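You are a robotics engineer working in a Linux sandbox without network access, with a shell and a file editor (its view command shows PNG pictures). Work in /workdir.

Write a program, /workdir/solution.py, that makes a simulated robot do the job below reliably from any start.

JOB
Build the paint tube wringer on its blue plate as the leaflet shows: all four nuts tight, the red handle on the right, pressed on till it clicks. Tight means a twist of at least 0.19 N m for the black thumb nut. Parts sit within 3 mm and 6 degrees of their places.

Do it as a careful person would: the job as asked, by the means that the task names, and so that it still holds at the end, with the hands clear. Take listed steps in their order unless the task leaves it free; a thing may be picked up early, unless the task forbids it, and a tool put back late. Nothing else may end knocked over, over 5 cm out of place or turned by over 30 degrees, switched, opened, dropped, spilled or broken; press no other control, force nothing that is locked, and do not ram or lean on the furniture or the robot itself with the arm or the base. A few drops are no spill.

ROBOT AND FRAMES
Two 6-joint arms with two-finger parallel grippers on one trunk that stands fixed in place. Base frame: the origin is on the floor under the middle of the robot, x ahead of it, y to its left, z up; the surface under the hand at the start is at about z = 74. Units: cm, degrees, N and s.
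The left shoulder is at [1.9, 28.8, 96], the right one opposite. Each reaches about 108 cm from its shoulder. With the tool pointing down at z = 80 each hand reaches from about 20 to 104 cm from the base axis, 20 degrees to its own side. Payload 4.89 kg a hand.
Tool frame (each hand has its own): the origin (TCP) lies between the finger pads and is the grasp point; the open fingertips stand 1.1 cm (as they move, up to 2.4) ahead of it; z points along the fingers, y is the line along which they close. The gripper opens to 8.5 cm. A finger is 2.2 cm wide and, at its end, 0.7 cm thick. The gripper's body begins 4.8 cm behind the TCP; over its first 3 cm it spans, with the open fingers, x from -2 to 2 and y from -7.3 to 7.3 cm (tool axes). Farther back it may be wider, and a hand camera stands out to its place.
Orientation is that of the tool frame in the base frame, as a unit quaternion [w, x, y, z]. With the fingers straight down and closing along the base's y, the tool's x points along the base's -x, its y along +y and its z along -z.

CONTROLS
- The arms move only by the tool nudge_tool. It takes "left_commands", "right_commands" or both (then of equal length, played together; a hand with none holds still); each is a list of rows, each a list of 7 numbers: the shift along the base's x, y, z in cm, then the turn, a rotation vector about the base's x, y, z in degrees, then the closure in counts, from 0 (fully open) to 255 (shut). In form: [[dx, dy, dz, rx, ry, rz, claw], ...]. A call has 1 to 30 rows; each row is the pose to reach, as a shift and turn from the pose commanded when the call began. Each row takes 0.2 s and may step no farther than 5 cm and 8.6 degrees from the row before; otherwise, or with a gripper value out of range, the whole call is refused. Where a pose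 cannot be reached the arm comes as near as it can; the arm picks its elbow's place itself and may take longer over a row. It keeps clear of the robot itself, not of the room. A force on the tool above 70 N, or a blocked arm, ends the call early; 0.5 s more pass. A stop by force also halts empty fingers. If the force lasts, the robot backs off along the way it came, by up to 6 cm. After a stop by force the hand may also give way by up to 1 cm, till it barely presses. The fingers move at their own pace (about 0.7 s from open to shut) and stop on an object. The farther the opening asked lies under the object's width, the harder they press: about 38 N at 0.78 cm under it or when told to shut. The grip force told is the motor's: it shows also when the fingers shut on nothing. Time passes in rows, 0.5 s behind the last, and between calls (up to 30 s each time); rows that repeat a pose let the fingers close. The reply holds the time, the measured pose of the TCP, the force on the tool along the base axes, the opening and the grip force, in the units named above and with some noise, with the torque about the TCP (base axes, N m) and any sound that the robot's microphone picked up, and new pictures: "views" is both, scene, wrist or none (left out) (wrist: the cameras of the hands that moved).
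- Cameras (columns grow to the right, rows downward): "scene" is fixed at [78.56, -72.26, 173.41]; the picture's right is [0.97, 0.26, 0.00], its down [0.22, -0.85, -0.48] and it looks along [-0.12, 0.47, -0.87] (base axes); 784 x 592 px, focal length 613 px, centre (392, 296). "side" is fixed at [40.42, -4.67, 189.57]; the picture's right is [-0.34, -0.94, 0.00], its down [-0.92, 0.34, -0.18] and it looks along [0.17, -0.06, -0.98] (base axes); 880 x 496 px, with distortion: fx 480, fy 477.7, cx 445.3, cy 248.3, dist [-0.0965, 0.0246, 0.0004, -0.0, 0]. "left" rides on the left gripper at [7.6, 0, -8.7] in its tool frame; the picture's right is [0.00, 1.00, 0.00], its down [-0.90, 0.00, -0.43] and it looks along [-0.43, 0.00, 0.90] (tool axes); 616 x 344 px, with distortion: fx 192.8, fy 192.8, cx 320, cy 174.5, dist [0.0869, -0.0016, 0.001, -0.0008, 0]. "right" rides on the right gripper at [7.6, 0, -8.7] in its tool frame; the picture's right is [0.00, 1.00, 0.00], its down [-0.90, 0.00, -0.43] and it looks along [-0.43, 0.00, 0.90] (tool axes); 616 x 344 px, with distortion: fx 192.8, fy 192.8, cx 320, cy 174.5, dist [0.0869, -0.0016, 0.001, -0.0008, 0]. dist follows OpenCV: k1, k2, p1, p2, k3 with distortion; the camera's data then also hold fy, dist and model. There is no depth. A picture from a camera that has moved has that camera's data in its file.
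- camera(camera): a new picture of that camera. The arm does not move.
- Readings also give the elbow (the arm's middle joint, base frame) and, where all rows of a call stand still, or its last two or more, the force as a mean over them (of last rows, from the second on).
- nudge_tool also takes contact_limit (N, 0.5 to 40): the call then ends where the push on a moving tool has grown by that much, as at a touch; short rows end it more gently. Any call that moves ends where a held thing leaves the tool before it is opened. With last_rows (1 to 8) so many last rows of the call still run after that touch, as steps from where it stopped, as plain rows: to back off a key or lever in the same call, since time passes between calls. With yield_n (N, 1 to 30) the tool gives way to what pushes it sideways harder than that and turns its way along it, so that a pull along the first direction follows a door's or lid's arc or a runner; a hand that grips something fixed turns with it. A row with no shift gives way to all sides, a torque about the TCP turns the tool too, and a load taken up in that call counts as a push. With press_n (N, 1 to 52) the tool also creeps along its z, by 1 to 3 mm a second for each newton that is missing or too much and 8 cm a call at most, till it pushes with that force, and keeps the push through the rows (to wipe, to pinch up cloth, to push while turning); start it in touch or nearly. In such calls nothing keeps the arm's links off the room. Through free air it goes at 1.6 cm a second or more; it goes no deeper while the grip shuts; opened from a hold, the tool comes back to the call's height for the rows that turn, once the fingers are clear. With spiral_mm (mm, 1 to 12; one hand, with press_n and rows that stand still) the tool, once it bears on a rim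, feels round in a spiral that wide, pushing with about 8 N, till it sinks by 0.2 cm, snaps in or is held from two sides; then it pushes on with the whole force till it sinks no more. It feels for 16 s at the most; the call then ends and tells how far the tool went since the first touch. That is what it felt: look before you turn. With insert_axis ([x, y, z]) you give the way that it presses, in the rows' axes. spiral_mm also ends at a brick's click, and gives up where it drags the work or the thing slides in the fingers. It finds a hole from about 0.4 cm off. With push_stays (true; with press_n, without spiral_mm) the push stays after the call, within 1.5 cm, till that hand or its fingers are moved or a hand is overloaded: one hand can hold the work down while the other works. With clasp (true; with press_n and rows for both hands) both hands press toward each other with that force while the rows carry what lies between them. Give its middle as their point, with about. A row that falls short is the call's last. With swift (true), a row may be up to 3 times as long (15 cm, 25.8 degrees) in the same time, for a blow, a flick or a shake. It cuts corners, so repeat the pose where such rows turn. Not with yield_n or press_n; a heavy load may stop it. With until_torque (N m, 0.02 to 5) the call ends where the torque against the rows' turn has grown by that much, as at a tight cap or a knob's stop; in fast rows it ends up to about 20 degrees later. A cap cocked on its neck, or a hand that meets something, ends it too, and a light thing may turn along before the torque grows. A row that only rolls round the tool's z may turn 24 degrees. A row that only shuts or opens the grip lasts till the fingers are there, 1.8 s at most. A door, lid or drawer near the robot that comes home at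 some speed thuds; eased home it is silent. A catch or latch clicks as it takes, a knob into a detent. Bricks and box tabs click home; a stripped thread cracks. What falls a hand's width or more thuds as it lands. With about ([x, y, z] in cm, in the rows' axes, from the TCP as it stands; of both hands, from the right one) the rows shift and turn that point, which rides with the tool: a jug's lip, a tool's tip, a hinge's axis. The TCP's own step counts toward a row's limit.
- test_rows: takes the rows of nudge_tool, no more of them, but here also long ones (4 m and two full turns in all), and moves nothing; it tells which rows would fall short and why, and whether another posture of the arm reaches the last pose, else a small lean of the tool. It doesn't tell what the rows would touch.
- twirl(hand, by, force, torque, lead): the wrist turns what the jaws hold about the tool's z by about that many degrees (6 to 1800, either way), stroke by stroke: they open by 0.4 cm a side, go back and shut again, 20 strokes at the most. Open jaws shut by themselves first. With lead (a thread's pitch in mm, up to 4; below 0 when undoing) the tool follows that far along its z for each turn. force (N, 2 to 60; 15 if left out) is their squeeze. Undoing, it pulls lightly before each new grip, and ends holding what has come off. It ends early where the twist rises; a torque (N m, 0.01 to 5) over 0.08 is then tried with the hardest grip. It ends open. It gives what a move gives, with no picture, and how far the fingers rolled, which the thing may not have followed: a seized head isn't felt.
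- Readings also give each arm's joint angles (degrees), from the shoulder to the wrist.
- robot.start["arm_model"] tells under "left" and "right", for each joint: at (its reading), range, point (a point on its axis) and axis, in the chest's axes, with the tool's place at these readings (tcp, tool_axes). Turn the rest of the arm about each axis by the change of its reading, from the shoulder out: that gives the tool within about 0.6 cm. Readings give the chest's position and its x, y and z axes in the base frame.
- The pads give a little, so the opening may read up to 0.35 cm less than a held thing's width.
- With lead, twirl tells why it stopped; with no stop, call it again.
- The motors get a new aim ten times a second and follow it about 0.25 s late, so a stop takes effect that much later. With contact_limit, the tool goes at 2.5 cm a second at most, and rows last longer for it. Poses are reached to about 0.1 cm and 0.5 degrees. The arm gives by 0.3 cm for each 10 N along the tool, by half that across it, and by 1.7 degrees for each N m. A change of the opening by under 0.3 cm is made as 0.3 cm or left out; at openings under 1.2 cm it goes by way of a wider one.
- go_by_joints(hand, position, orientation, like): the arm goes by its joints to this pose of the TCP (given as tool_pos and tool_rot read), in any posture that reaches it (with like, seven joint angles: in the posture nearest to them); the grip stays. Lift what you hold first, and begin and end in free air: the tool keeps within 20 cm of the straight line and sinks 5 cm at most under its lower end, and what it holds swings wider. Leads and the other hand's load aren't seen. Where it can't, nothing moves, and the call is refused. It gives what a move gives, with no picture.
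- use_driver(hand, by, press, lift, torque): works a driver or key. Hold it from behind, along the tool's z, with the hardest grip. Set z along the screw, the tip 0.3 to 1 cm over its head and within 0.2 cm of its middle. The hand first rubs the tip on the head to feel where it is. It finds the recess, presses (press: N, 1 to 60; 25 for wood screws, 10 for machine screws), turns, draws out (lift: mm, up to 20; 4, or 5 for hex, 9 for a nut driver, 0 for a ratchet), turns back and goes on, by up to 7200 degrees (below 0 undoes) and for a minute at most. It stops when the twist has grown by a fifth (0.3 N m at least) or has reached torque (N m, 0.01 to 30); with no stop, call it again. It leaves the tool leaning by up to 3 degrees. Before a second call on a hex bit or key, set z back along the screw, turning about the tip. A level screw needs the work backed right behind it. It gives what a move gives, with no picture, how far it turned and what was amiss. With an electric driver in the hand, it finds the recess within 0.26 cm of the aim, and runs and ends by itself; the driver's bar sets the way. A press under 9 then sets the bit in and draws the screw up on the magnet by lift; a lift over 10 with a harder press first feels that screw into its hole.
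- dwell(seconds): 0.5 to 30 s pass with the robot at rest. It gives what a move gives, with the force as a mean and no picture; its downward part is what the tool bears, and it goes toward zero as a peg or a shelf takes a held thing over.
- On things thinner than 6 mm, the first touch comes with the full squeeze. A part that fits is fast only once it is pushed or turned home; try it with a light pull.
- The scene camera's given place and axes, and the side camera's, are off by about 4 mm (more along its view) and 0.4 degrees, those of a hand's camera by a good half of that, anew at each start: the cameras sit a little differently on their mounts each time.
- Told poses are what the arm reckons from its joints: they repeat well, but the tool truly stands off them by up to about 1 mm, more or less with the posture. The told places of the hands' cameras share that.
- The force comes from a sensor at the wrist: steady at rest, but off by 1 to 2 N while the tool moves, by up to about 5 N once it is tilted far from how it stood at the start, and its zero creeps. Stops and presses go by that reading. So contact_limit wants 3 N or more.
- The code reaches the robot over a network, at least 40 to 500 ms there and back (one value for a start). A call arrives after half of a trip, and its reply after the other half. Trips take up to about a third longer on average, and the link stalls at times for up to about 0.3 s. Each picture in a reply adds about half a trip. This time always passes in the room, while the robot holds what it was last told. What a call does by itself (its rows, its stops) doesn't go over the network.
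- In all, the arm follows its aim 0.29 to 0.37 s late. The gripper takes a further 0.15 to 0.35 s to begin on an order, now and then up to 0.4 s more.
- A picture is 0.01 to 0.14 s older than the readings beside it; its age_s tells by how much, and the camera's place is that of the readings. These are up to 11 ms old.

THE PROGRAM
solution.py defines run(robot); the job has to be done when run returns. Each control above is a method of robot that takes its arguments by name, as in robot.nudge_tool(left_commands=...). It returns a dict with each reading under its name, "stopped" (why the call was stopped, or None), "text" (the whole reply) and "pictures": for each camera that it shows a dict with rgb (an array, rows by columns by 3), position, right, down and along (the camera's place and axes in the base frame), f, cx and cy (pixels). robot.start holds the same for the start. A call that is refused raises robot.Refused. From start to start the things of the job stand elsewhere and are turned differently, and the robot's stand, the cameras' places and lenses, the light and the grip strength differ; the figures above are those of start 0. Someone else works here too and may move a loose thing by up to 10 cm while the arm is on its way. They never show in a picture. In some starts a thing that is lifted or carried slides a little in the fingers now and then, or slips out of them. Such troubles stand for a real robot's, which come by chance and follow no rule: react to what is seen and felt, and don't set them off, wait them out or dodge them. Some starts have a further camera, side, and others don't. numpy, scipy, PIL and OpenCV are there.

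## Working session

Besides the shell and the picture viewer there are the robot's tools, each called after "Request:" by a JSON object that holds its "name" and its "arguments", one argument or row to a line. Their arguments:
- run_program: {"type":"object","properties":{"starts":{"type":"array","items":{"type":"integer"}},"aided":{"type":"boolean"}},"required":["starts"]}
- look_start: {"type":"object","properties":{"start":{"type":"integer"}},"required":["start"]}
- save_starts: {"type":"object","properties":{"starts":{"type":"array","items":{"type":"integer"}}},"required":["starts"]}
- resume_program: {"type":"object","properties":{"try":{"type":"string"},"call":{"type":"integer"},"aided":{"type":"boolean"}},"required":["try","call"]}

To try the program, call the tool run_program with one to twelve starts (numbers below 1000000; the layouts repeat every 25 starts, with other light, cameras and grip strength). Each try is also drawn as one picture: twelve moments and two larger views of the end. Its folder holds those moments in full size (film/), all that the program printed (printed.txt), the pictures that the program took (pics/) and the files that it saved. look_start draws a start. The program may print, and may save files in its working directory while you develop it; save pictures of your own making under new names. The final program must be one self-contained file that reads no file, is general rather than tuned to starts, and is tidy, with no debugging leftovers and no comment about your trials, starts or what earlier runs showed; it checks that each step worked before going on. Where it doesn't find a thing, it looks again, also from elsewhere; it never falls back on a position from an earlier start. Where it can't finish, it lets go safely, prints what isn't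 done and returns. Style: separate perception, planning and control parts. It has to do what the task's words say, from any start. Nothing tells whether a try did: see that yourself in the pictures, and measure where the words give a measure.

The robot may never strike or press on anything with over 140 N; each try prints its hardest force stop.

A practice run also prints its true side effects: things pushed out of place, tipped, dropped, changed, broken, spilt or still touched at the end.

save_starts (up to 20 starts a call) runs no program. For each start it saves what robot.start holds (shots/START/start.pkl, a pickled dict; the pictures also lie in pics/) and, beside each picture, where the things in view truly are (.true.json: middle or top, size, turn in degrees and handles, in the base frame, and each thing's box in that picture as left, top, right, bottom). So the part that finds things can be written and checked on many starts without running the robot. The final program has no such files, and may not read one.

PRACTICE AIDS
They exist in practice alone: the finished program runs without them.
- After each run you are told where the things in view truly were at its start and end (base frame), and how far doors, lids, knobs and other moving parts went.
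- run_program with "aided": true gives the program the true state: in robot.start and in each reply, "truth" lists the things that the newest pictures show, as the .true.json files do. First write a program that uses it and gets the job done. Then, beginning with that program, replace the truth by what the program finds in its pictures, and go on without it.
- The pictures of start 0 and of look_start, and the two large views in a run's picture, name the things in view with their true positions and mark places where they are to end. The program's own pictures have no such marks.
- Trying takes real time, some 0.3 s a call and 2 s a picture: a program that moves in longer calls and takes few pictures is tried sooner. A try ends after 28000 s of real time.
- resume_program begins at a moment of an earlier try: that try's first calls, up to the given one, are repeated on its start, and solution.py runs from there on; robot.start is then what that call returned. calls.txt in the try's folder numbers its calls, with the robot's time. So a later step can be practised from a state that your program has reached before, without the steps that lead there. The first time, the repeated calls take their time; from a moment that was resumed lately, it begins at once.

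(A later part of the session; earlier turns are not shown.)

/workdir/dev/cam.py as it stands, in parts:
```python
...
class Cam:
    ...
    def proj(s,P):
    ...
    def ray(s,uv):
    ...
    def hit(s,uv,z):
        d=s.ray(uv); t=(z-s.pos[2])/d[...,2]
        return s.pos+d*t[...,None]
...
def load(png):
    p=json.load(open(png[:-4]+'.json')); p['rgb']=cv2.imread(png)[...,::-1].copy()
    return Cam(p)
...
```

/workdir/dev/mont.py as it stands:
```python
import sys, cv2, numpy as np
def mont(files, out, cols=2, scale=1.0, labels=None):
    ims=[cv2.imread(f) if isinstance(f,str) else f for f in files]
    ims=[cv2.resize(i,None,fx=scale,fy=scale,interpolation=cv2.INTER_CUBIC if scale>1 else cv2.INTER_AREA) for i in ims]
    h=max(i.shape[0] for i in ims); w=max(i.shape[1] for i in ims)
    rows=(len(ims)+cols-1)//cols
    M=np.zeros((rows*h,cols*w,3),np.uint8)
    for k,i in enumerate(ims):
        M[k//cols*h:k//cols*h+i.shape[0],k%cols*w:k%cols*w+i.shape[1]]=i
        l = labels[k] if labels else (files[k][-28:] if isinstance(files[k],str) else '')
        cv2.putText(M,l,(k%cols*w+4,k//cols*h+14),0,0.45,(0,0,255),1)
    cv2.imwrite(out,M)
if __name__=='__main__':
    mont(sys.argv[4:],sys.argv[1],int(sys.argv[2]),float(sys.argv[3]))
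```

```bash
cd /workdir; python3 - <<'E'
import sys; sys.path.insert(0,'/workdir/dev')
from cam import *; from mont import mont
log=pickle.load(open('runs/004_start0/log.pkl','rb'))
print([(i,l[0]) for i,l in enumerate(log)])
idx=[0,3,7,11,12,15,18,19,20,23,25,27]
mont([log[i][2]['rgb'][...,::-1].copy() for i in idx],'v/a.png',3,1,[str(i) for i in idx])
E
```

```text
[(0, 'plate'), (1, 'plate'), (2, 'plate'), (3, 'plate'), (4, 'plate'), (5, 'plate'), (6, 'plate'), (7, 'plate'), (8, 'plate'), (9, 'plate'), (10, 'plate'), (11, 'plate'), (12, 'fingers'), (13, 'fingers'), (14, 'fingers'), (15, 'fingers'), (16, 'fingers'), (17, 'fingers'), (18, 'fingers'), (19, 'fingers'), (20, 'cheek'), (21, 'cheek'), (22, 'cheek'), (23, 'cheek'), (24, 'cheek'), (25, 'rollers'), (26, 'rollers'), (27, 'rollers'), (28, 'rollers'), (29, 'rollers'), (30, 'handle'), (31, 'handle'), (32, 'handle'), (33, 'handle'), (34, 'handle'), (35, 'bars'), (36, 'bars'), (37, 'bars'), (38, 'nut'), (39, 'nut'), (40, 'nut'), (41, 'bronze'), (42, 'bronze'), (43, 'bronze'), (44, 'white'), (45, 'white'), (46, 'white'), (47, 'black'), (48, 'black'), (49, 'black'), (50, 'plate'), (51, 'plate'), (52, 'plate'), (53, 'plate'), (54, 'plate'), (55, 'plate')]
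```

View /workdir/v/a.png

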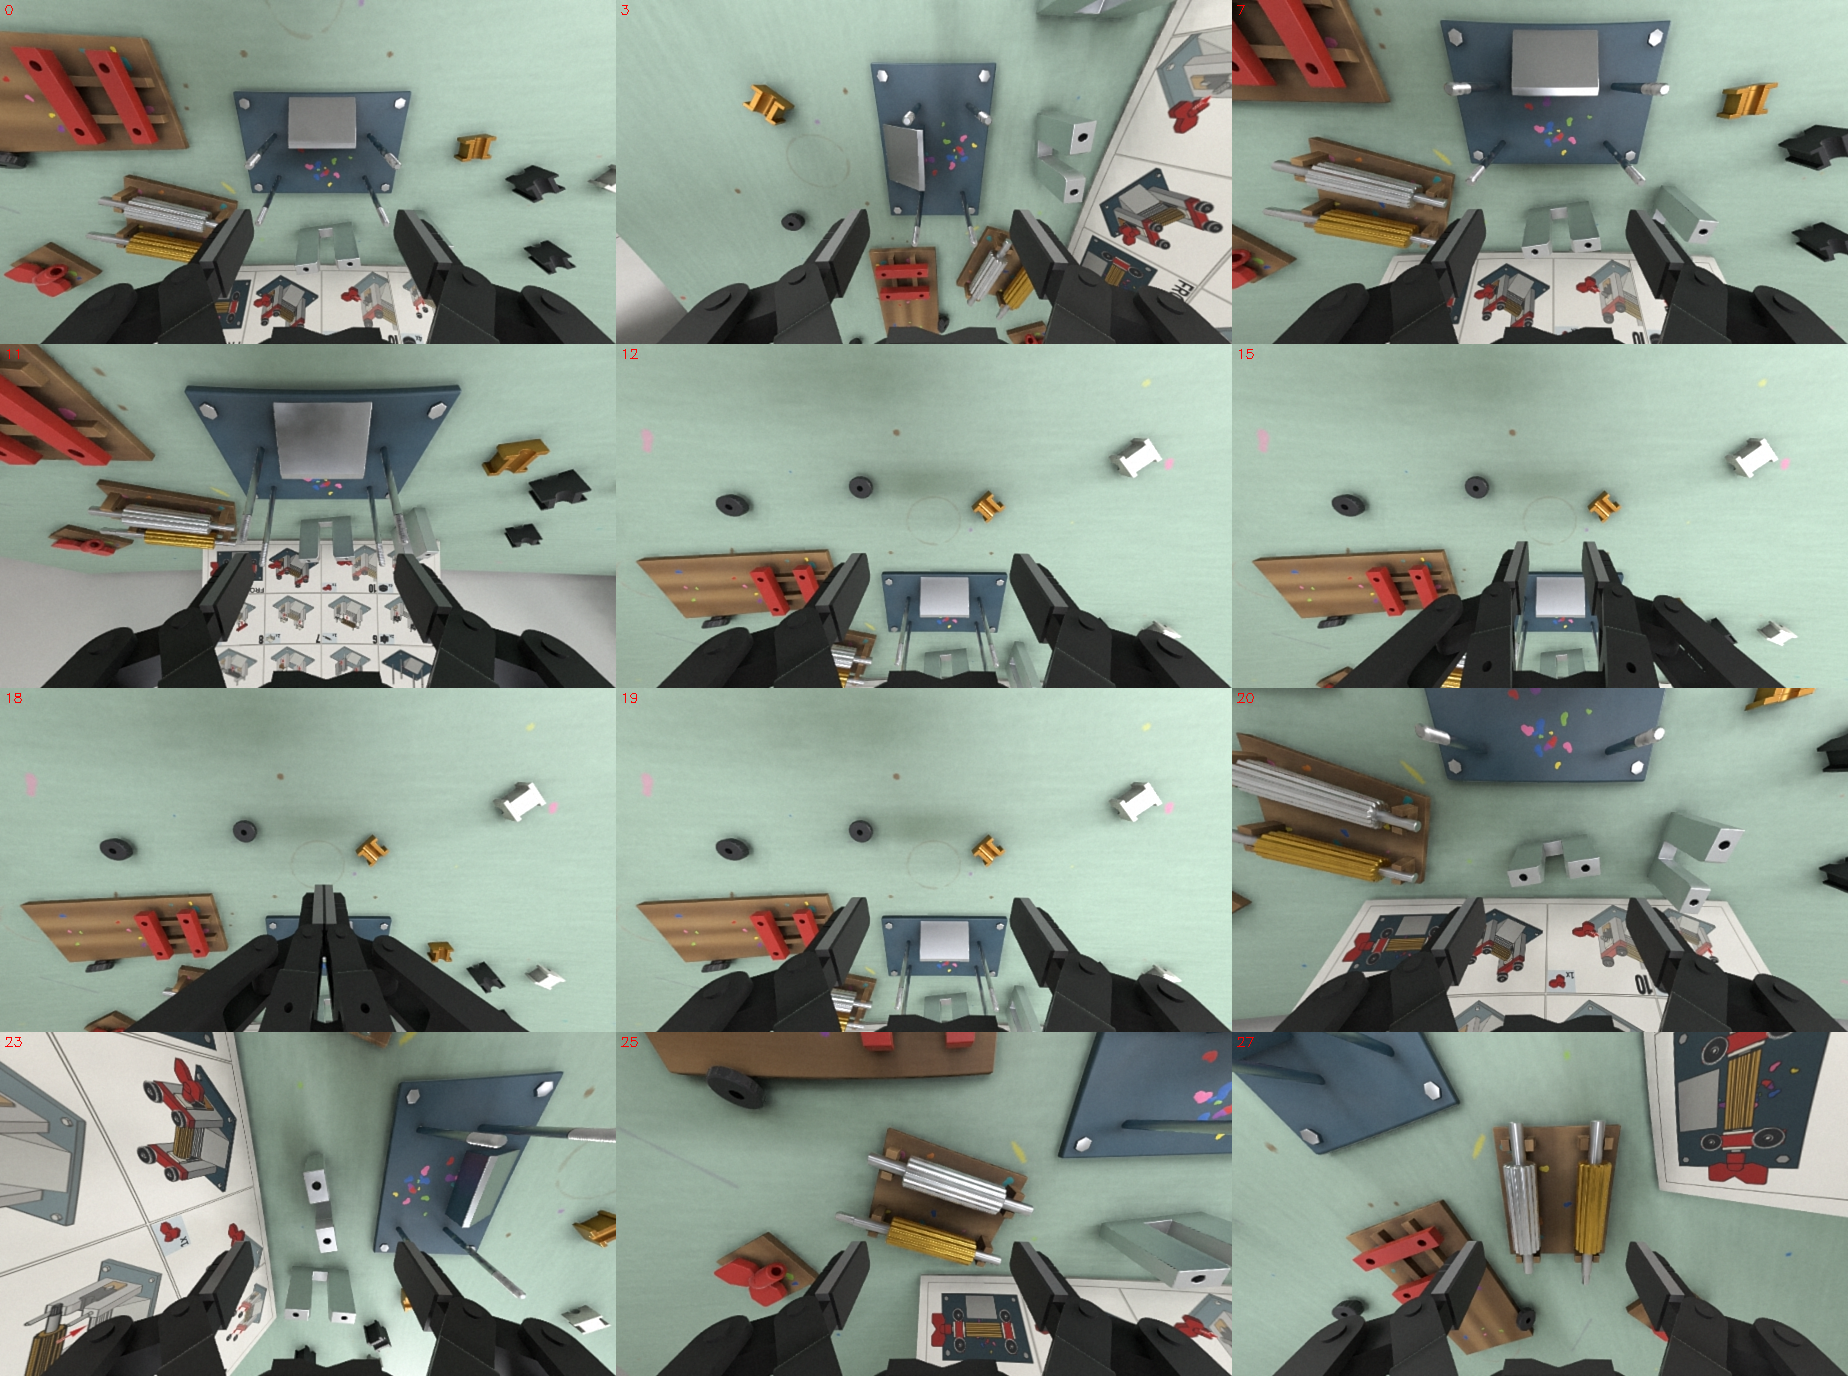

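```bash
cd /workdir; python3 - <<'E'
import sys; sys.path.insert(0,'/workdir/dev')
from cam import *; from mont import mont
log=pickle.load(open('runs/004_start0/log.pkl','rb'))
def crop(n,u,v,w=60,k=5,h=None):
    h=h or w
    i=log[n][2]['rgb'][...,::-1]; u=max(u,w); v=max(v,h)
    return cv2.resize(i[v-h:v+h,u-w:u+w],None,fx=k,fy=k,interpolation=cv2.INTER_CUBIC)
ims=[crop(12,322,250,150,3,75),crop(15,322,250,150,3,75),crop(11,322,160,150,3,75),crop(7,322,130,150,3,75),crop(23,450,130,150,3,75),crop(29,322,180,150,3,75),crop(33,322,180,150,3,75),crop(34,322,180,150,3,75)]
mont(ims,'v/a.png',2,1)
E
```

```text
(no output)
```

View /workdir/v/a.png

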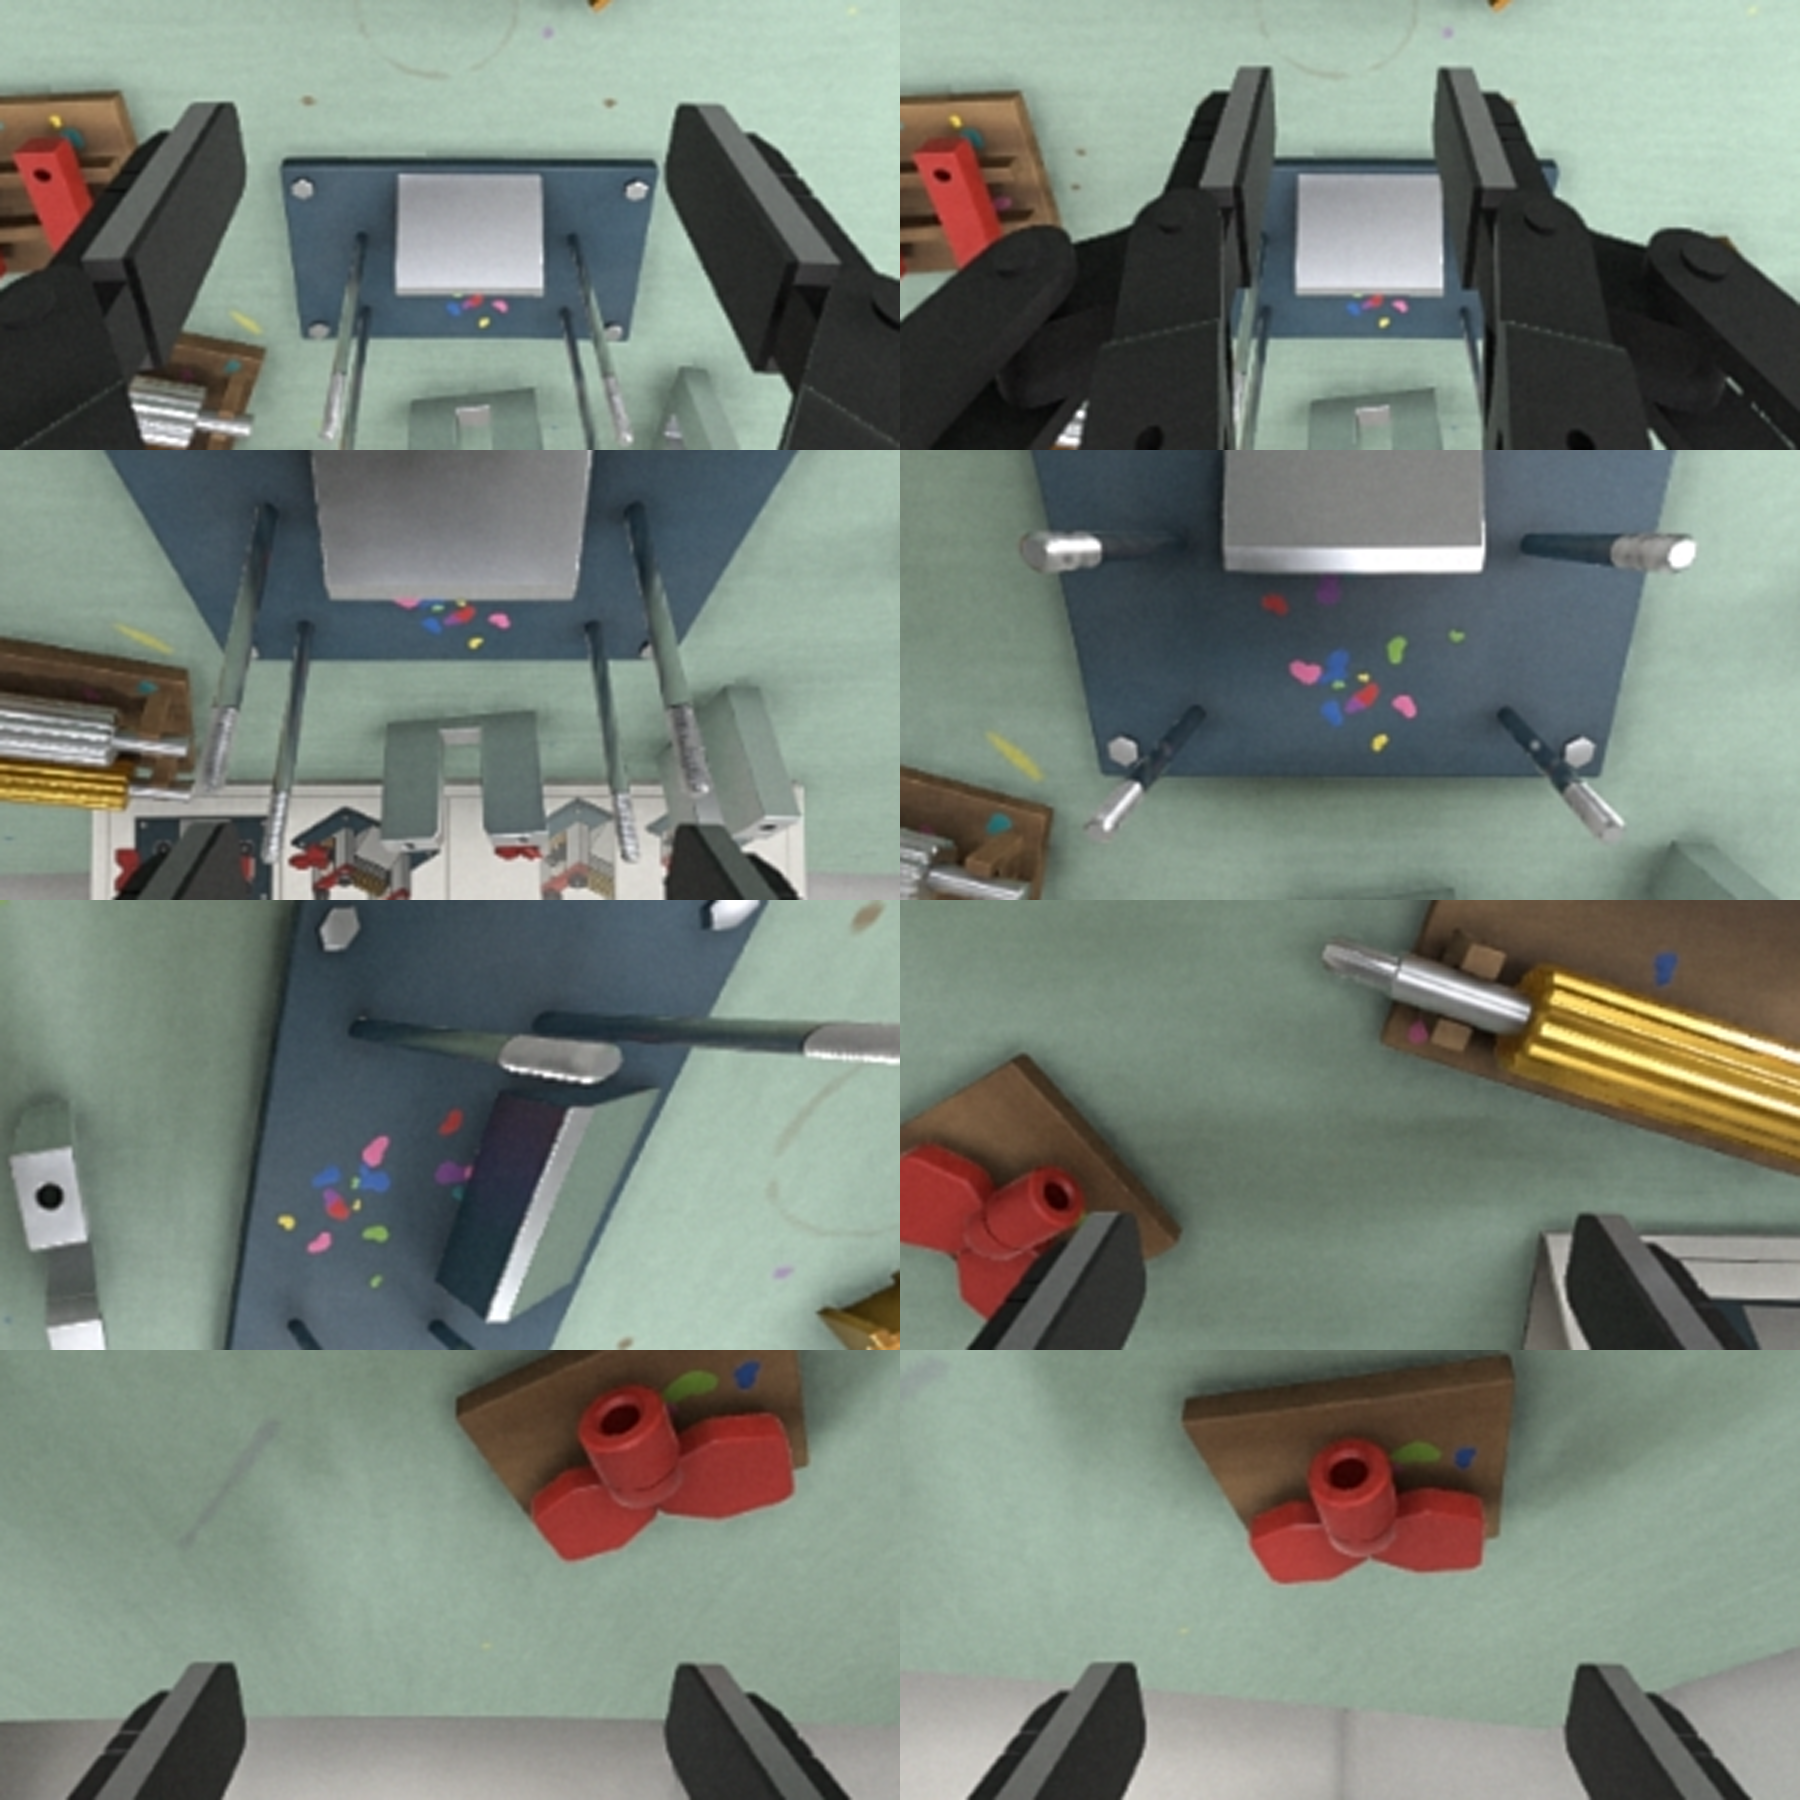

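```bash
cd /workdir; mkdir -p src; cat > src/a_geometry.py <<'E'
import itertools
from dataclasses import dataclass, field

import cv2
import numpy as np
from scipy.spatial import ConvexHull
from scipy.spatial.transform import Rotation


# ======================================================================================
# Geometry (cm, degrees; a pose is a 4 x 4 matrix)
# ======================================================================================

X, Y, Z = np.eye(3)


def pose(position=(0, 0, 0), rotation=np.eye(3)):
    matrix = np.eye(4)
    matrix[:3, :3], matrix[:3, 3] = rotation, position
    return matrix


def turn(vector):
    """Rotation matrix of a rotation vector in degrees."""
    return cv2.Rodrigues(np.radians(np.asarray(vector, float)))[0]


def turn_vector(rotation):
    return Rotation.from_matrix(rotation).as_rotvec(degrees=True)


def inverse(matrix):
    return pose(-matrix[:3, :3].T @ matrix[:3, 3], matrix[:3, :3].T)


def apply(matrix, points):
    return np.asarray(points, float) @ matrix[:3, :3].T + matrix[:3, 3]


def shifted(matrix, shift):
    return pose(matrix[:3, 3] + shift, matrix[:3, :3])


def nudged(matrix, step):
    """The pose shifted by step[:3] and turned about its own origin by step[3:]."""
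    return pose(matrix[:3, 3] + step[:3], turn(step[3:]) @ matrix[:3, :3])


def unit(vectors):
    vectors = np.asarray(vectors, float)
    return vectors / (np.linalg.norm(vectors, axis=-1, keepdims=True) + 1e-12)


def angle_between(a, b):
    return np.degrees(np.arccos(np.clip(unit(a) @ unit(b), -1, 1)))


def heading(direction):
    return np.degrees(np.arctan2(direction[1], direction[0]))


def wrapped(angle, period=360):
    return (angle + period / 2) % period - period / 2


def box(x, y, z):
    """Corners of a box; a number stands for a range centred on zero."""
    ranges = [(-r / 2, r / 2) if np.isscalar(r) else r for r in (x, y, z)]
    return np.array(list(itertools.product(*ranges)), float)


def prism(outline, axis, low, high):
    """Corners of a convex outline drawn out along an axis (0, 1 or 2)."""
    return np.vstack([np.insert(np.array(outline, float), axis, level, 1) for level in (low, high)])


def circle(radius, centre=(0, 0), sides=24):
    angles = np.arange(sides) * 2 * np.pi / sides
    return radius * np.c_[np.cos(angles), np.sin(angles)] + centre


def cylinder(radius, axis, low, high, centre=(0, 0), sides=24):
    return prism(circle(radius, centre, sides), axis, low, high)


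class Solid:
    """A union of convex pieces, with points sampled along the edges that a picture shows.

    holes are (centre, normal, radius) of circles that lie in the solid's faces.
    """

    SPACING = 0.14
    SHARP = np.cos(np.radians(35))

    def __init__(self, pieces, holes=(), spacing=SPACING):
        self.pieces = [np.asarray(piece, float) for piece in pieces]
        self.holes = [(np.array(c, float), np.array(n, float), r) for c, n, r in holes]
        hulls = [ConvexHull(piece) for piece in self.pieces]
        self.planes = [np.unique(hull.equations.round(7), axis=0) for hull in hulls]
        self.corners = np.vstack(self.pieces)
        samples = np.vstack([self._edge_samples(hull, spacing) for hull in hulls])
        samples = samples[self._is_real_edge(samples)]
        samples = np.vstack([samples] + [self._hole_samples(*hole) for hole in self.holes])
        self.points, self.tangents, self.left, self.right = np.split(samples[:, :12], 4, axis=1)
        self.sharp = samples[:, 12] > 0

    def _edge_samples(self, hull, spacing):
        samples = []
        for face, neighbours in enumerate(hull.neighbors):
            for corner, other in enumerate(neighbours):
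                left, right = hull.equations[[face, other], :3]
                if other < face or left @ right > 0.9999:
                    continue
                a, b = hull.points[np.delete(hull.simplices[face], corner)]
                count = max(1, round(np.linalg.norm(b - a) / spacing))
                for share in (np.arange(count) + 0.5) / count:
                    samples.append([*(a + share * (b - a)), *unit(b - a), *left, *right,
                                    left @ right < self.SHARP])
        return np.array(samples)

    def _is_real_edge(self, samples):
        """False where an edge is buried in another piece or runs through a flat face."""
        angles = (np.arange(24) + 0.5) * np.pi / 12
        u, v = samples[:, 6:9], np.cross(samples[:, 3:6], samples[:, 6:9])
        ring = samples[:, None, :3] + 0.01 * (
            np.cos(angles)[:, None] * u[:, None] + np.sin(angles)[:, None] * v[:, None])
        filled = (self.distance(ring) < 0).sum(1)
        return np.where(samples[:, 12] > 0, (abs(filled - 12) > 1) & (filled < 22), filled <= 12)

    @staticmethod
    def _hole_samples(centre, normal, radius):
        u = unit(np.cross(normal, (0.3, 0.5, 0.7)))
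        spokes = circle(1, sides=20) @ np.array([u, np.cross(normal, u)])
        normals = np.tile(normal, (len(spokes), 1))
        return np.c_[centre + radius * spokes, np.cross(normal, spokes), normals, normals,
                     np.ones(len(spokes))]

    def distance(self, points):
        """A lower bound of the distance to the solid; negative inside it."""
        return np.min([(points @ p[:, :3].T + p[:, 3]).max(-1) for p in self.planes], axis=0)

    def hides(self, points, eye, depth=0.012):
        """Which of the points the solid hides from the eye (all in the solid's frame)."""
        hidden = np.zeros(len(points), bool)
        for planes in self.planes:
            start = points @ planes[:, :3].T + planes[:, 3] + depth
            slope = (eye - points) @ planes[:, :3].T
            crossing = -start / np.where(abs(slope) < 1e-9, 1e-9, slope)
            enter = np.where(slope <= -1e-9, crossing, 0).max(1)
            leave = np.where(slope > -1e-9, crossing, 1).min(1)
            hidden |= np.maximum(enter, 0) < np.minimum(leave, 1)
        return hidden

    def visible_edges(self, eye):
        """Indices of the edge samples seen from the eye."""
        sight = unit(eye - self.points)
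        left, right = (sight * self.left).sum(1), (sight * self.right).sum(1)
        facing = np.where(self.sharp, np.maximum(left, right) > 0.03, left * right < 0)
        index = np.flatnonzero(facing)
        return index[~self.hides(self.points[index], eye)]
E
cat > dev/vis0.py <<'E'
import sys,pickle; sys.path.insert(0,'/workdir/src'); sys.path.insert(0,'/workdir/dev')
from a_geometry import *
from cam import Cam,save
from mont import mont
from scipy.optimize import least_squares
def qR(q): return Rotation.from_quat([q[1],q[2],q[3],q[0]]).as_matrix()
class V(Cam):
    def __init__(s,l):
        Cam.__init__(s,l[2]); s.side=l[1]; s.tool=pose(l[3],qR(l[4])); s.open=l[5]
        s.told=pose(s.pos,s.R.T); s.img=cv2.GaussianBlur(s.rgb.astype(np.float32),(0,0),0.6); s.f0=s.f; s.c0=(s.cx,s.cy)
    def corr(s,d,intr=(0,0,0)):
        T=s.told@pose(d[:3],turn(d[3:])); s.pos=T[:3,3]; s.R=T[:3,:3].T
        s.f=s.fy=s.f0+intr[0]; s.cx=s.c0[0]+intr[1]; s.cy=s.c0[1]+intr[2]
def match(v,P,T,reach):
    uv=v.proj(P); t=unit(v.proj(P+0.01*T)-uv); n=np.c_[-t[:,1],t[:,0]]
    st=np.arange(-reach-1,reach+1.01,0.5)
    prof=0
    for k in (-1,0,1):
        g=(uv[:,None]+st[None,:,None]*n[:,None]+k*t[:,None]).astype(np.float32)
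        prof=prof+cv2.remap(v.img,g[...,0],g[...,1],cv2.INTER_CUBIC)/3
    G=np.linalg.norm(prof[:,2:]-prof[:,:-2],axis=-1); s=st[1:-1]
    pk=(G[:,1:-1]>=G[:,:-2])&(G[:,1:-1]>G[:,2:])
    sc=np.where(pk,np.sqrt(G[:,1:-1])*np.exp(-0.5*(s[1:-1]/(reach*0.8))**2),0)
    j=sc.argmax(1)+1; i=np.arange(len(P))
    a,b,c=G[i,j-1],G[i,j],G[i,j+1]
    off=s[j]+0.25*(a-c)/np.minimum(a-2*b+c,-1e-6)
    h,w=v.img.shape[:2]
    ok=(sc.max(1)>0)&(b>5)&(uv[:,0]>3)&(uv[:,0]<w-4)&(uv[:,1]>3)&(uv[:,1]<h-4)
    return uv+off[:,None]*n,n,ok,np.minimum(b/25,1)
def draw(v,items,k=4,crop=None,pad=15):
    us=[]
    for S,T in items:
        i=S.visible_edges(apply(inverse(T),v.pos)); us.append(v.proj(apply(T,S.points[i])))
    u=np.vstack(us); u=u[(u[:,0]>0)&(u[:,1]>0)&(u[:,0]<616)&(u[:,1]<344)]
    if crop is None: crop=[*np.maximum(u.min(0)-pad,0).astype(int),*(u.max(0)+pad).astype(int)]
    im=cv2.resize(v.rgb[crop[1]:crop[3],crop[0]:crop[2],::-1],None,fx=k,fy=k,interpolation=cv2.INTER_CUBIC)
    for p in u: cv2.circle(im,tuple(np.round(((p-crop[:2]+.5)*k-.5)*16).astype(int)),14,(255,0,255),-1,cv2.LINE_AA,4)
    return im
def tri(cs,uvs):
    A=np.zeros((3,3));B=np.zeros(3)
    for c,u in zip(cs,uvs):
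        d=c.ray(u); M=np.eye(3)-np.outer(d,d); A+=M;B+=M@c.pos
    return np.linalg.solve(A,B)
log=pickle.load(open('/workdir/runs/004_start0/log.pkl','rb'))
VS=[V(l) for l in log]
E
python3 - <<'E'
import sys; sys.path.insert(0,'/workdir/dev')
from vis0 import *
np.set_printoptions(precision=3,suppress=True,linewidth=150)
for side in ('right','left'):
    M=np.array([inverse(v.tool)@v.told for v in VS if v.side==side]); print(M.mean(0),M.std(0)[:3].max(0))
a,b,c=VS[0],VS[3],VS[7]
# plate corners, stud tips
for u in [(234,92),(411,91),(396,193),(253,193)]: print(a.hit(u,74.8))
print('tips',tri([VS[0],VS[7]],[(252,164),(219,89)]),tri([VS[0],VS[7]],[(397,164),(433,89)]),tri([VS[11],VS[7]],[(262,220),(238,180)]),tri([VS[11],VS[7]],[(382,220),(410,180)]))
print('ramp',tri([VS[12],VS[7]],[(304,233),(281,30)]),tri([VS[12],VS[7]],[(304,273),(280,96)]),tri([VS[12],VS[7]],[(353,273),(367,96)]))
v=VS[12]; Ti=inverse(v.tool)
for u,y in [((250,209),-4.26),((254,231),-4.26),((218,263),-4.26),((226,298),-4.26),((398,210),4.26),((394,231),4.26),((426,300),4.26),((438,263),4.26)]:
    d=Ti[:3,:3]@v.ray(u); o=apply(Ti,v.pos); print(o+d*(y-o[1])/d[1])
E
```

```text
[[ 0.    -0.902 -0.431  7.544]
 [ 1.     0.    -0.001  0.029]
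 [ 0.001 -0.431  0.902 -8.755]
 [ 0.     0.     0.     1.   ]] [0.001 0.001 0.001 0.051]
[[ 0.    -0.903 -0.43   7.581]
 [ 1.     0.001 -0.001  0.025]
 [ 0.001 -0.43   0.903 -8.739]
 [ 0.     0.     0.     1.   ]] [0.001 0.001 0.001 0.066]
[ 66.636 -22.724  74.8  ]
[66.547 -4.656 74.8  ]
[78.666 -4.013 74.8  ]
[ 78.671 -22.699  74.8  ]
tips [ 70.921 -18.982  83.735] [70.914 -8.312 83.688] [ 76.145 -19.176  83.706] [76.082 -8.374 83.763]
ramp [ 66.984 -17.134  75.264] [ 71.549 -17.12   77.983] [ 71.534 -10.262  77.961]
[ 0.386 -4.26   1.197]
[-1.363 -4.26   1.221]
[ 0.46  -4.26  -2.715]
[-1.638 -4.26  -2.799]
[ 1.231  4.26  -0.061]
[-0.197  4.26  -0.075]
[-0.446  4.26  -3.629]
[ 1.578  4.26  -3.645]
```

```bash
cd /workdir; python3 - <<'E'
import sys; sys.path.insert(0,'/workdir/dev')
from vis0 import *
np.set_printoptions(precision=3,suppress=True,linewidth=150)
for i,v in enumerate(VS):
    if i<21 or i>49 or i%3==0:
        M=inverse(v.tool)@v.told
        print(i,M[:3,3], v.told[:3,3]-apply(v.tool,[7.58,0,-8.74]), turn_vector(M[:3,:3]))
E
```

```text
0 [ 7.5    0.057 -8.75 ] [0.08  0.057 0.01 ] [-19.966 -20.138  88.343]
1 [ 7.557  0.063 -8.761] [0.066 0.012 0.021] [-20.059 -19.916  88.36 ]
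2 [ 7.644  0.052 -8.758] [0.077 0.03  0.018] [-20.065 -20.023  88.401]
3 [ 7.598  0.082 -8.781] [0.082 0.018 0.041] [-20.054 -20.048  88.436]
4 [ 7.5   -0.036 -8.745] [0.071 0.051 0.005] [-19.892 -20.01   88.378]
5 [ 7.564 -0.102 -8.759] [0.081 0.064 0.019] [-19.955 -19.907  88.38 ]
6 [ 7.548 -0.076 -8.771] [0.076 0.032 0.031] [-19.913 -20.019  88.431]
7 [ 7.515  0.048 -8.77 ] [0.065 0.048 0.03 ] [-20.023 -20.094  88.381]
8 [ 7.525  0.058 -8.75 ] [0.055 0.058 0.01 ] [-20.041 -20.122  88.356]
9 [ 7.515  0.028 -8.74 ] [ 0.065  0.028 -0.   ] [-20.028 -20.089  88.378]
10 [ 7.525  0.028 -8.75 ] [0.055 0.028 0.01 ] [-20.014 -20.099  88.339]
11 [ 7.465  0.024 -8.698] [0.118 0.024 0.031] [-19.988 -20.016  88.304]
12 [ 7.507  0.065 -8.765] [0.072 0.065 0.025] [-19.99  -20.085  88.349]
13 [ 7.517  0.075 -8.775] [0.062 0.075 0.035] [-19.979 -20.083  88.35 ]
14 [ 7.517  0.075 -8.775] [0.062 0.075 0.035] [-19.977 -20.081  88.351]
15 [ 7.517  0.075 -8.775] [0.062 0.075 0.035] [-19.975 -20.08   88.354]
16 [ 7.507  0.075 -8.775] [0.072 0.075 0.035] [-19.977 -20.081  88.351]
17 [ 7.507  0.075 -8.775] [0.072 0.075 0.035] [-19.978 -20.081  88.356]
18 [ 7.517  0.075 -8.775] [0.062 0.075 0.035] [-19.975 -20.079  88.351]
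19 [ 7.517  0.075 -8.775] [0.062 0.075 0.035] [-19.975 -20.08   88.354]
20 [ 7.518  0.035 -8.765] [0.062 0.035 0.025] [-19.947 -20.072  88.318]
21 [ 7.521 -0.034 -8.744] [0.065 0.018 0.004] [-19.938 -20.074  88.341]
24 [ 7.583  0.026 -8.759] [0.026 0.002 0.019] [-20.094 -19.981  88.315]
27 [ 7.613  0.051 -8.761] [0.059 0.013 0.021] [-20.022 -19.966  88.38 ]
30 [ 7.543  0.027 -8.735] [ 0.037  0.027 -0.005] [-20.035 -20.095  88.313]
33 [ 7.564  0.092 -8.778] [0.092 0.006 0.041] [-19.924 -20.093  88.461]
36 [ 7.62   0.042 -8.77 ] [0.041 0.04  0.03 ] [-20.021 -20.018  88.34 ]
39 [ 7.665 -0.016 -8.776] [0.085 0.014 0.036] [-19.998 -19.907  88.398]
42 [ 7.584  0.07  -8.749] [0.044 0.055 0.009] [-20.031 -20.052  88.38 ]
45 [ 7.518 -0.015 -8.716] [ 0.054  0.035 -0.024] [-19.955 -20.12   88.396]
48 [ 7.547  0.126 -8.743] [0.117 0.058 0.003] [-19.995 -20.089  88.351]
50 [ 7.64   0.055 -8.73 ] [-0.06   0.055 -0.01 ] [-19.991 -20.067  88.324]
51 [ 7.646 -0.04  -8.738] [-0.068  0.037 -0.002] [-20.034 -19.969  88.31 ]
52 [ 7.568 -0.08  -8.753] [-0.076  0.03   0.013] [-19.951 -19.984  88.314]
53 [ 7.57   0.096 -8.717] [-0.078  0.057 -0.022] [-19.948 -20.126  88.411]
54 [ 7.489  0.027 -8.746] [-0.069  0.065  0.006] [-19.878 -19.959  88.452]
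55 [ 7.575  0.092 -8.75 ] [0.005 0.092 0.01 ] [-19.936 -20.022  88.307]
```

```bash
cd /workdir; cat >> dev/vis0.py <<'E'
np.set_printoptions(precision=3,suppress=True,linewidth=150)
MOUNT=pose([7.58,0,-8.74],turn([0,-25.5,0])@turn([0,0,90]))
for v in VS:
    v.tool=pose(v.tool[:3,3],v.told[:3,:3]@MOUNT[:3,:3].T); v.told0=v.told; v.told=v.tool@MOUNT; v.corr(np.zeros(6))
def fmask(v,uv):
    m=(uv[:,1]<200)|((abs(uv[:,0]-323)<60)&(uv[:,1]<315))
    return m
def bundle(views,model,p0,free,reaches=(5,3,2,1.5,1.5),cam=None,freecam=False,intr=False,mask=fmask,prior=None):
    """model(p)->(Solid,T).  Jacobians by finite differences using fixed sample topology via local linear maps"""
    p=dict(p0); cam=np.zeros(9) if cam is None else np.array(cam,float)
    for reach in reaches:
        S,T=model(p)
        # sample motion per param: use nearest-sample displacement along corners (barycentric via hull pieces)
        mov=[]
        for k in free:
            q=dict(p); q[k]+=1e-3; S2,T2=model(q)
            A=apply(T,S.points); B=apply(T2,S2.points)
            from scipy.spatial import cKDTree
            d,j=cKDTree(np.c_[B,abs(S2.tangents)]).query(np.c_[A,abs(S.tangents)])
            D=(B[j]-A); tt=S.tangents@T[:3,:3].T; D-=tt*(D*tt).sum(1,keepdims=True); D[np.linalg.norm(D,axis=1)>5e-3]=0
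            mov.append(D/1e-3)
        data=[]
        for v in views:
            v.corr(cam[:6],cam[6:]); Tv=T if not getattr(model,'intool',0) else v.tool@T
            i=S.visible_edges(apply(inverse(Tv),v.pos)); P=apply(Tv,S.points[i])
            uv,n,ok,w=match(v,P,S.tangents[i]@Tv[:3,:3].T,reach); ok&=mask(v,uv)
            Rv=np.eye(3) if Tv is T else v.tool[:3,:3]
            data.append((v,P[ok],np.array([m[i][ok]@Rv.T for m in mov]).reshape(len(free),ok.sum(),3),uv[ok],n[ok],w[ok]))
        nf=len(free); nc=(9 if intr else 6) if freecam else 0
        def res(x,split=False):
            c=cam.copy(); c[:nc]+=x[nf:]; out=[]
            for v,P,M,uv,n,w in data:
                v.corr(c[:6],c[6:]); out.append(((v.proj(P+np.tensordot(x[:nf],M,1))-uv)*n).sum(1)*(w if not split else 1))
            if split: return out
            return np.concatenate(out+[x*1.0])
        r=least_squares(res,np.zeros(nf+nc),loss='cauchy',f_scale=reach*0.2,max_nfev=15)
        for k,d in zip(free,r.x): p[k]+=d
        o=res(r.x,True); cam[:nc]+=r.x[nf:]
    print('mad',np.array([np.median(abs(x)) if len(x) else -1 for x in o]),'cost',round(r.cost,2),sum(map(len,o)))
    for v in views: v.corr(cam[:6],cam[6:])
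    print({k:round(float(x),3) for k,x in p.items()},cam if freecam else '')
    return p,cam
E
cat > dev/fitplate.py <<'E'
from vis0 import *
def plate(p):
    pcs=[box(p['w'],p['l'],(0,p['h']))]
    for a in (-1,1):
        for b in (-1,1):
            pcs.append(cylinder(p['sr'],2,p['s0'],p['s1'],(p['sx0']+a*p['sx'],b*p['sy']+p['sy0'])))
            pcs.append(prism(circle(p['br'],(a*p['bx'],b*p['by']),6),2,p['h']-.1,p['bh']))
    pcs.append(prism([(p['r0'],p['h']-.1),(p['r0'],p['rz0']),(p['r1'],p['rz']),(p['r2'],p['rz']),(p['r2'],p['h']-.1)],1,-p['ry'],p['ry']))
    return Solid(pcs),pose([p['x'],p['y'],74+p['z']],turn([0,0,p['yaw']]))
p0=dict(x=72.6,y=-13.7,z=0,yaw=0,w=12,l=18,h=.8,sr=.29,s0=7.9,s1=9.7,sx0=.9,sx=2.5,sy=5.35,sy0=0,br=.55,bx=4.8,by=7.8,bh=1.0,r0=-5.6,rz0=.9,r1=-1.6,r2=-1.1,rz=4,ry=3.45)
if __name__=='__main__':
    vs=VS[:12]+[VS[20],VS[23],VS[24]]
    p,cam=bundle(vs,plate,p0,['x','y','yaw','w','l'],freecam=True,reaches=(5,4,3))
    p,cam=bundle(vs,plate,p,[k for k in p if k not in('z',)],cam=cam,freecam=True,reaches=(4,3,3,2,2,1.5,1.5))
    pickle.dump((p,cam),open('/tmp/plate.pkl','wb'))
    S,T=plate(p)
    mont([draw(VS[i],[(S,T)],4) for i in (3,7,11,23)],'/workdir/v/a.png',2,.8)
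    bundle(vs,plate,p,[k for k in p if k not in('z',)],cam=cam,freecam=True,intr=True,reaches=(2,1.5,1.5))
    for v in VS: v.told=v.told0
    bundle(vs,plate,p,[k for k in p if k not in('z',)],cam=cam,freecam=True,reaches=(2,1.5,1.5))
E
cd dev; time python3 fitplate.py
```

```text
mad [0.244 0.234 0.315 0.323 0.208 0.339 0.239 0.308 0.355 0.353 0.224 0.675 0.546 1.115 0.836] cost 1798.32 14174
{'x': 72.515, 'y': -14.057, 'z': 0.0, 'yaw': -0.007, 'w': 12.043, 'l': 18.043, 'h': 0.8, 'sr': 0.29, 's0': 7.9, 's1': 9.7, 'sx0': 0.9, 'sx': 2.5, 'sy': 5.35, 'sy0': 0.0, 'br': 0.55, 'bx': 4.8, 'by': 7.8, 'bh': 1.0, 'r0': -5.6, 'rz0': 0.9, 'r1': -1.6, 'r2': -1.1, 'rz': 4.0, 'ry': 3.45} [-0.178 -0.085  0.209 -0.174 -0.178 -0.05   0.     0.     0.   ]
mad [0.16  0.158 0.145 0.178 0.131 0.147 0.153 0.184 0.179 0.158 0.22  0.261 0.269 0.315 0.394] cost 376.1 13652
{'x': 72.507, 'y': -14.061, 'z': 0.0, 'yaw': 0.049, 'w': 11.971, 'l': 17.963, 'h': 0.698, 'sr': 0.302, 's0': 7.567, 's1': 9.467, 'sx0': 0.988, 'sx': 2.603, 'sy': 5.304, 'sy0': 0.024, 'br': 0.533, 'bx': 4.904, 'by': 7.909, 'bh': 1.079, 'r0': -5.559, 'rz0': 0.836, 'r1': -1.586, 'r2': -1.027, 'rz': 3.569, 'ry': 3.397} [-0.148 -0.196  0.406 -0.268 -0.258 -0.143  0.     0.     0.   ]
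mad [0.133 0.128 0.132 0.178 0.124 0.121 0.15  0.137 0.177 0.142 0.247 0.277 0.284 0.287 0.343] cost 358.75 13590
{'x': 72.508, 'y': -14.061, 'z': 0.0, 'yaw': 0.053, 'w': 11.964, 'l': 17.955, 'h': 0.691, 'sr': 0.303, 's0': 7.57, 's1': 9.473, 'sx0': 0.984, 'sx': 2.601, 'sy': 5.304, 'sy0': 0.022, 'br': 0.534, 'bx': 4.903, 'by': 7.904, 'bh': 1.078, 'r0': -5.556, 'rz0': 0.824, 'r1': -1.6, 'r2': -1.023, 'rz': 3.564, 'ry': 3.394} [-0.171 -0.194  0.358 -0.193 -0.289 -0.141  0.76  -0.382 -0.258]
mad [0.143 0.142 0.145 0.193 0.142 0.141 0.199 0.16  0.226 0.135 0.173 0.208 0.188 0.307 0.285] cost 375.03 13564
{'x': 72.585, 'y': -14.028, 'z': 0.0, 'yaw': 0.005, 'w': 11.975, 'l': 17.956, 'h': 0.787, 'sr': 0.3, 's0': 7.659, 's1': 9.558, 'sx0': 0.99, 'sx': 2.598, 'sy': 5.299, 'sy0': 0.016, 'br': 0.533, 'bx': 4.902, 'by': 7.904, 'bh': 1.177, 'r0': -5.558, 'rz0': 0.934, 'r1': -1.587, 'r2': -1.027, 'rz': 3.662, 'ry': 3.395} [-0.159 -0.161  0.347 -0.249 -0.228 -0.077  0.     0.     0.   ]
real	1m5.101s
user	1m7.918s
sys	0m3.542s
```

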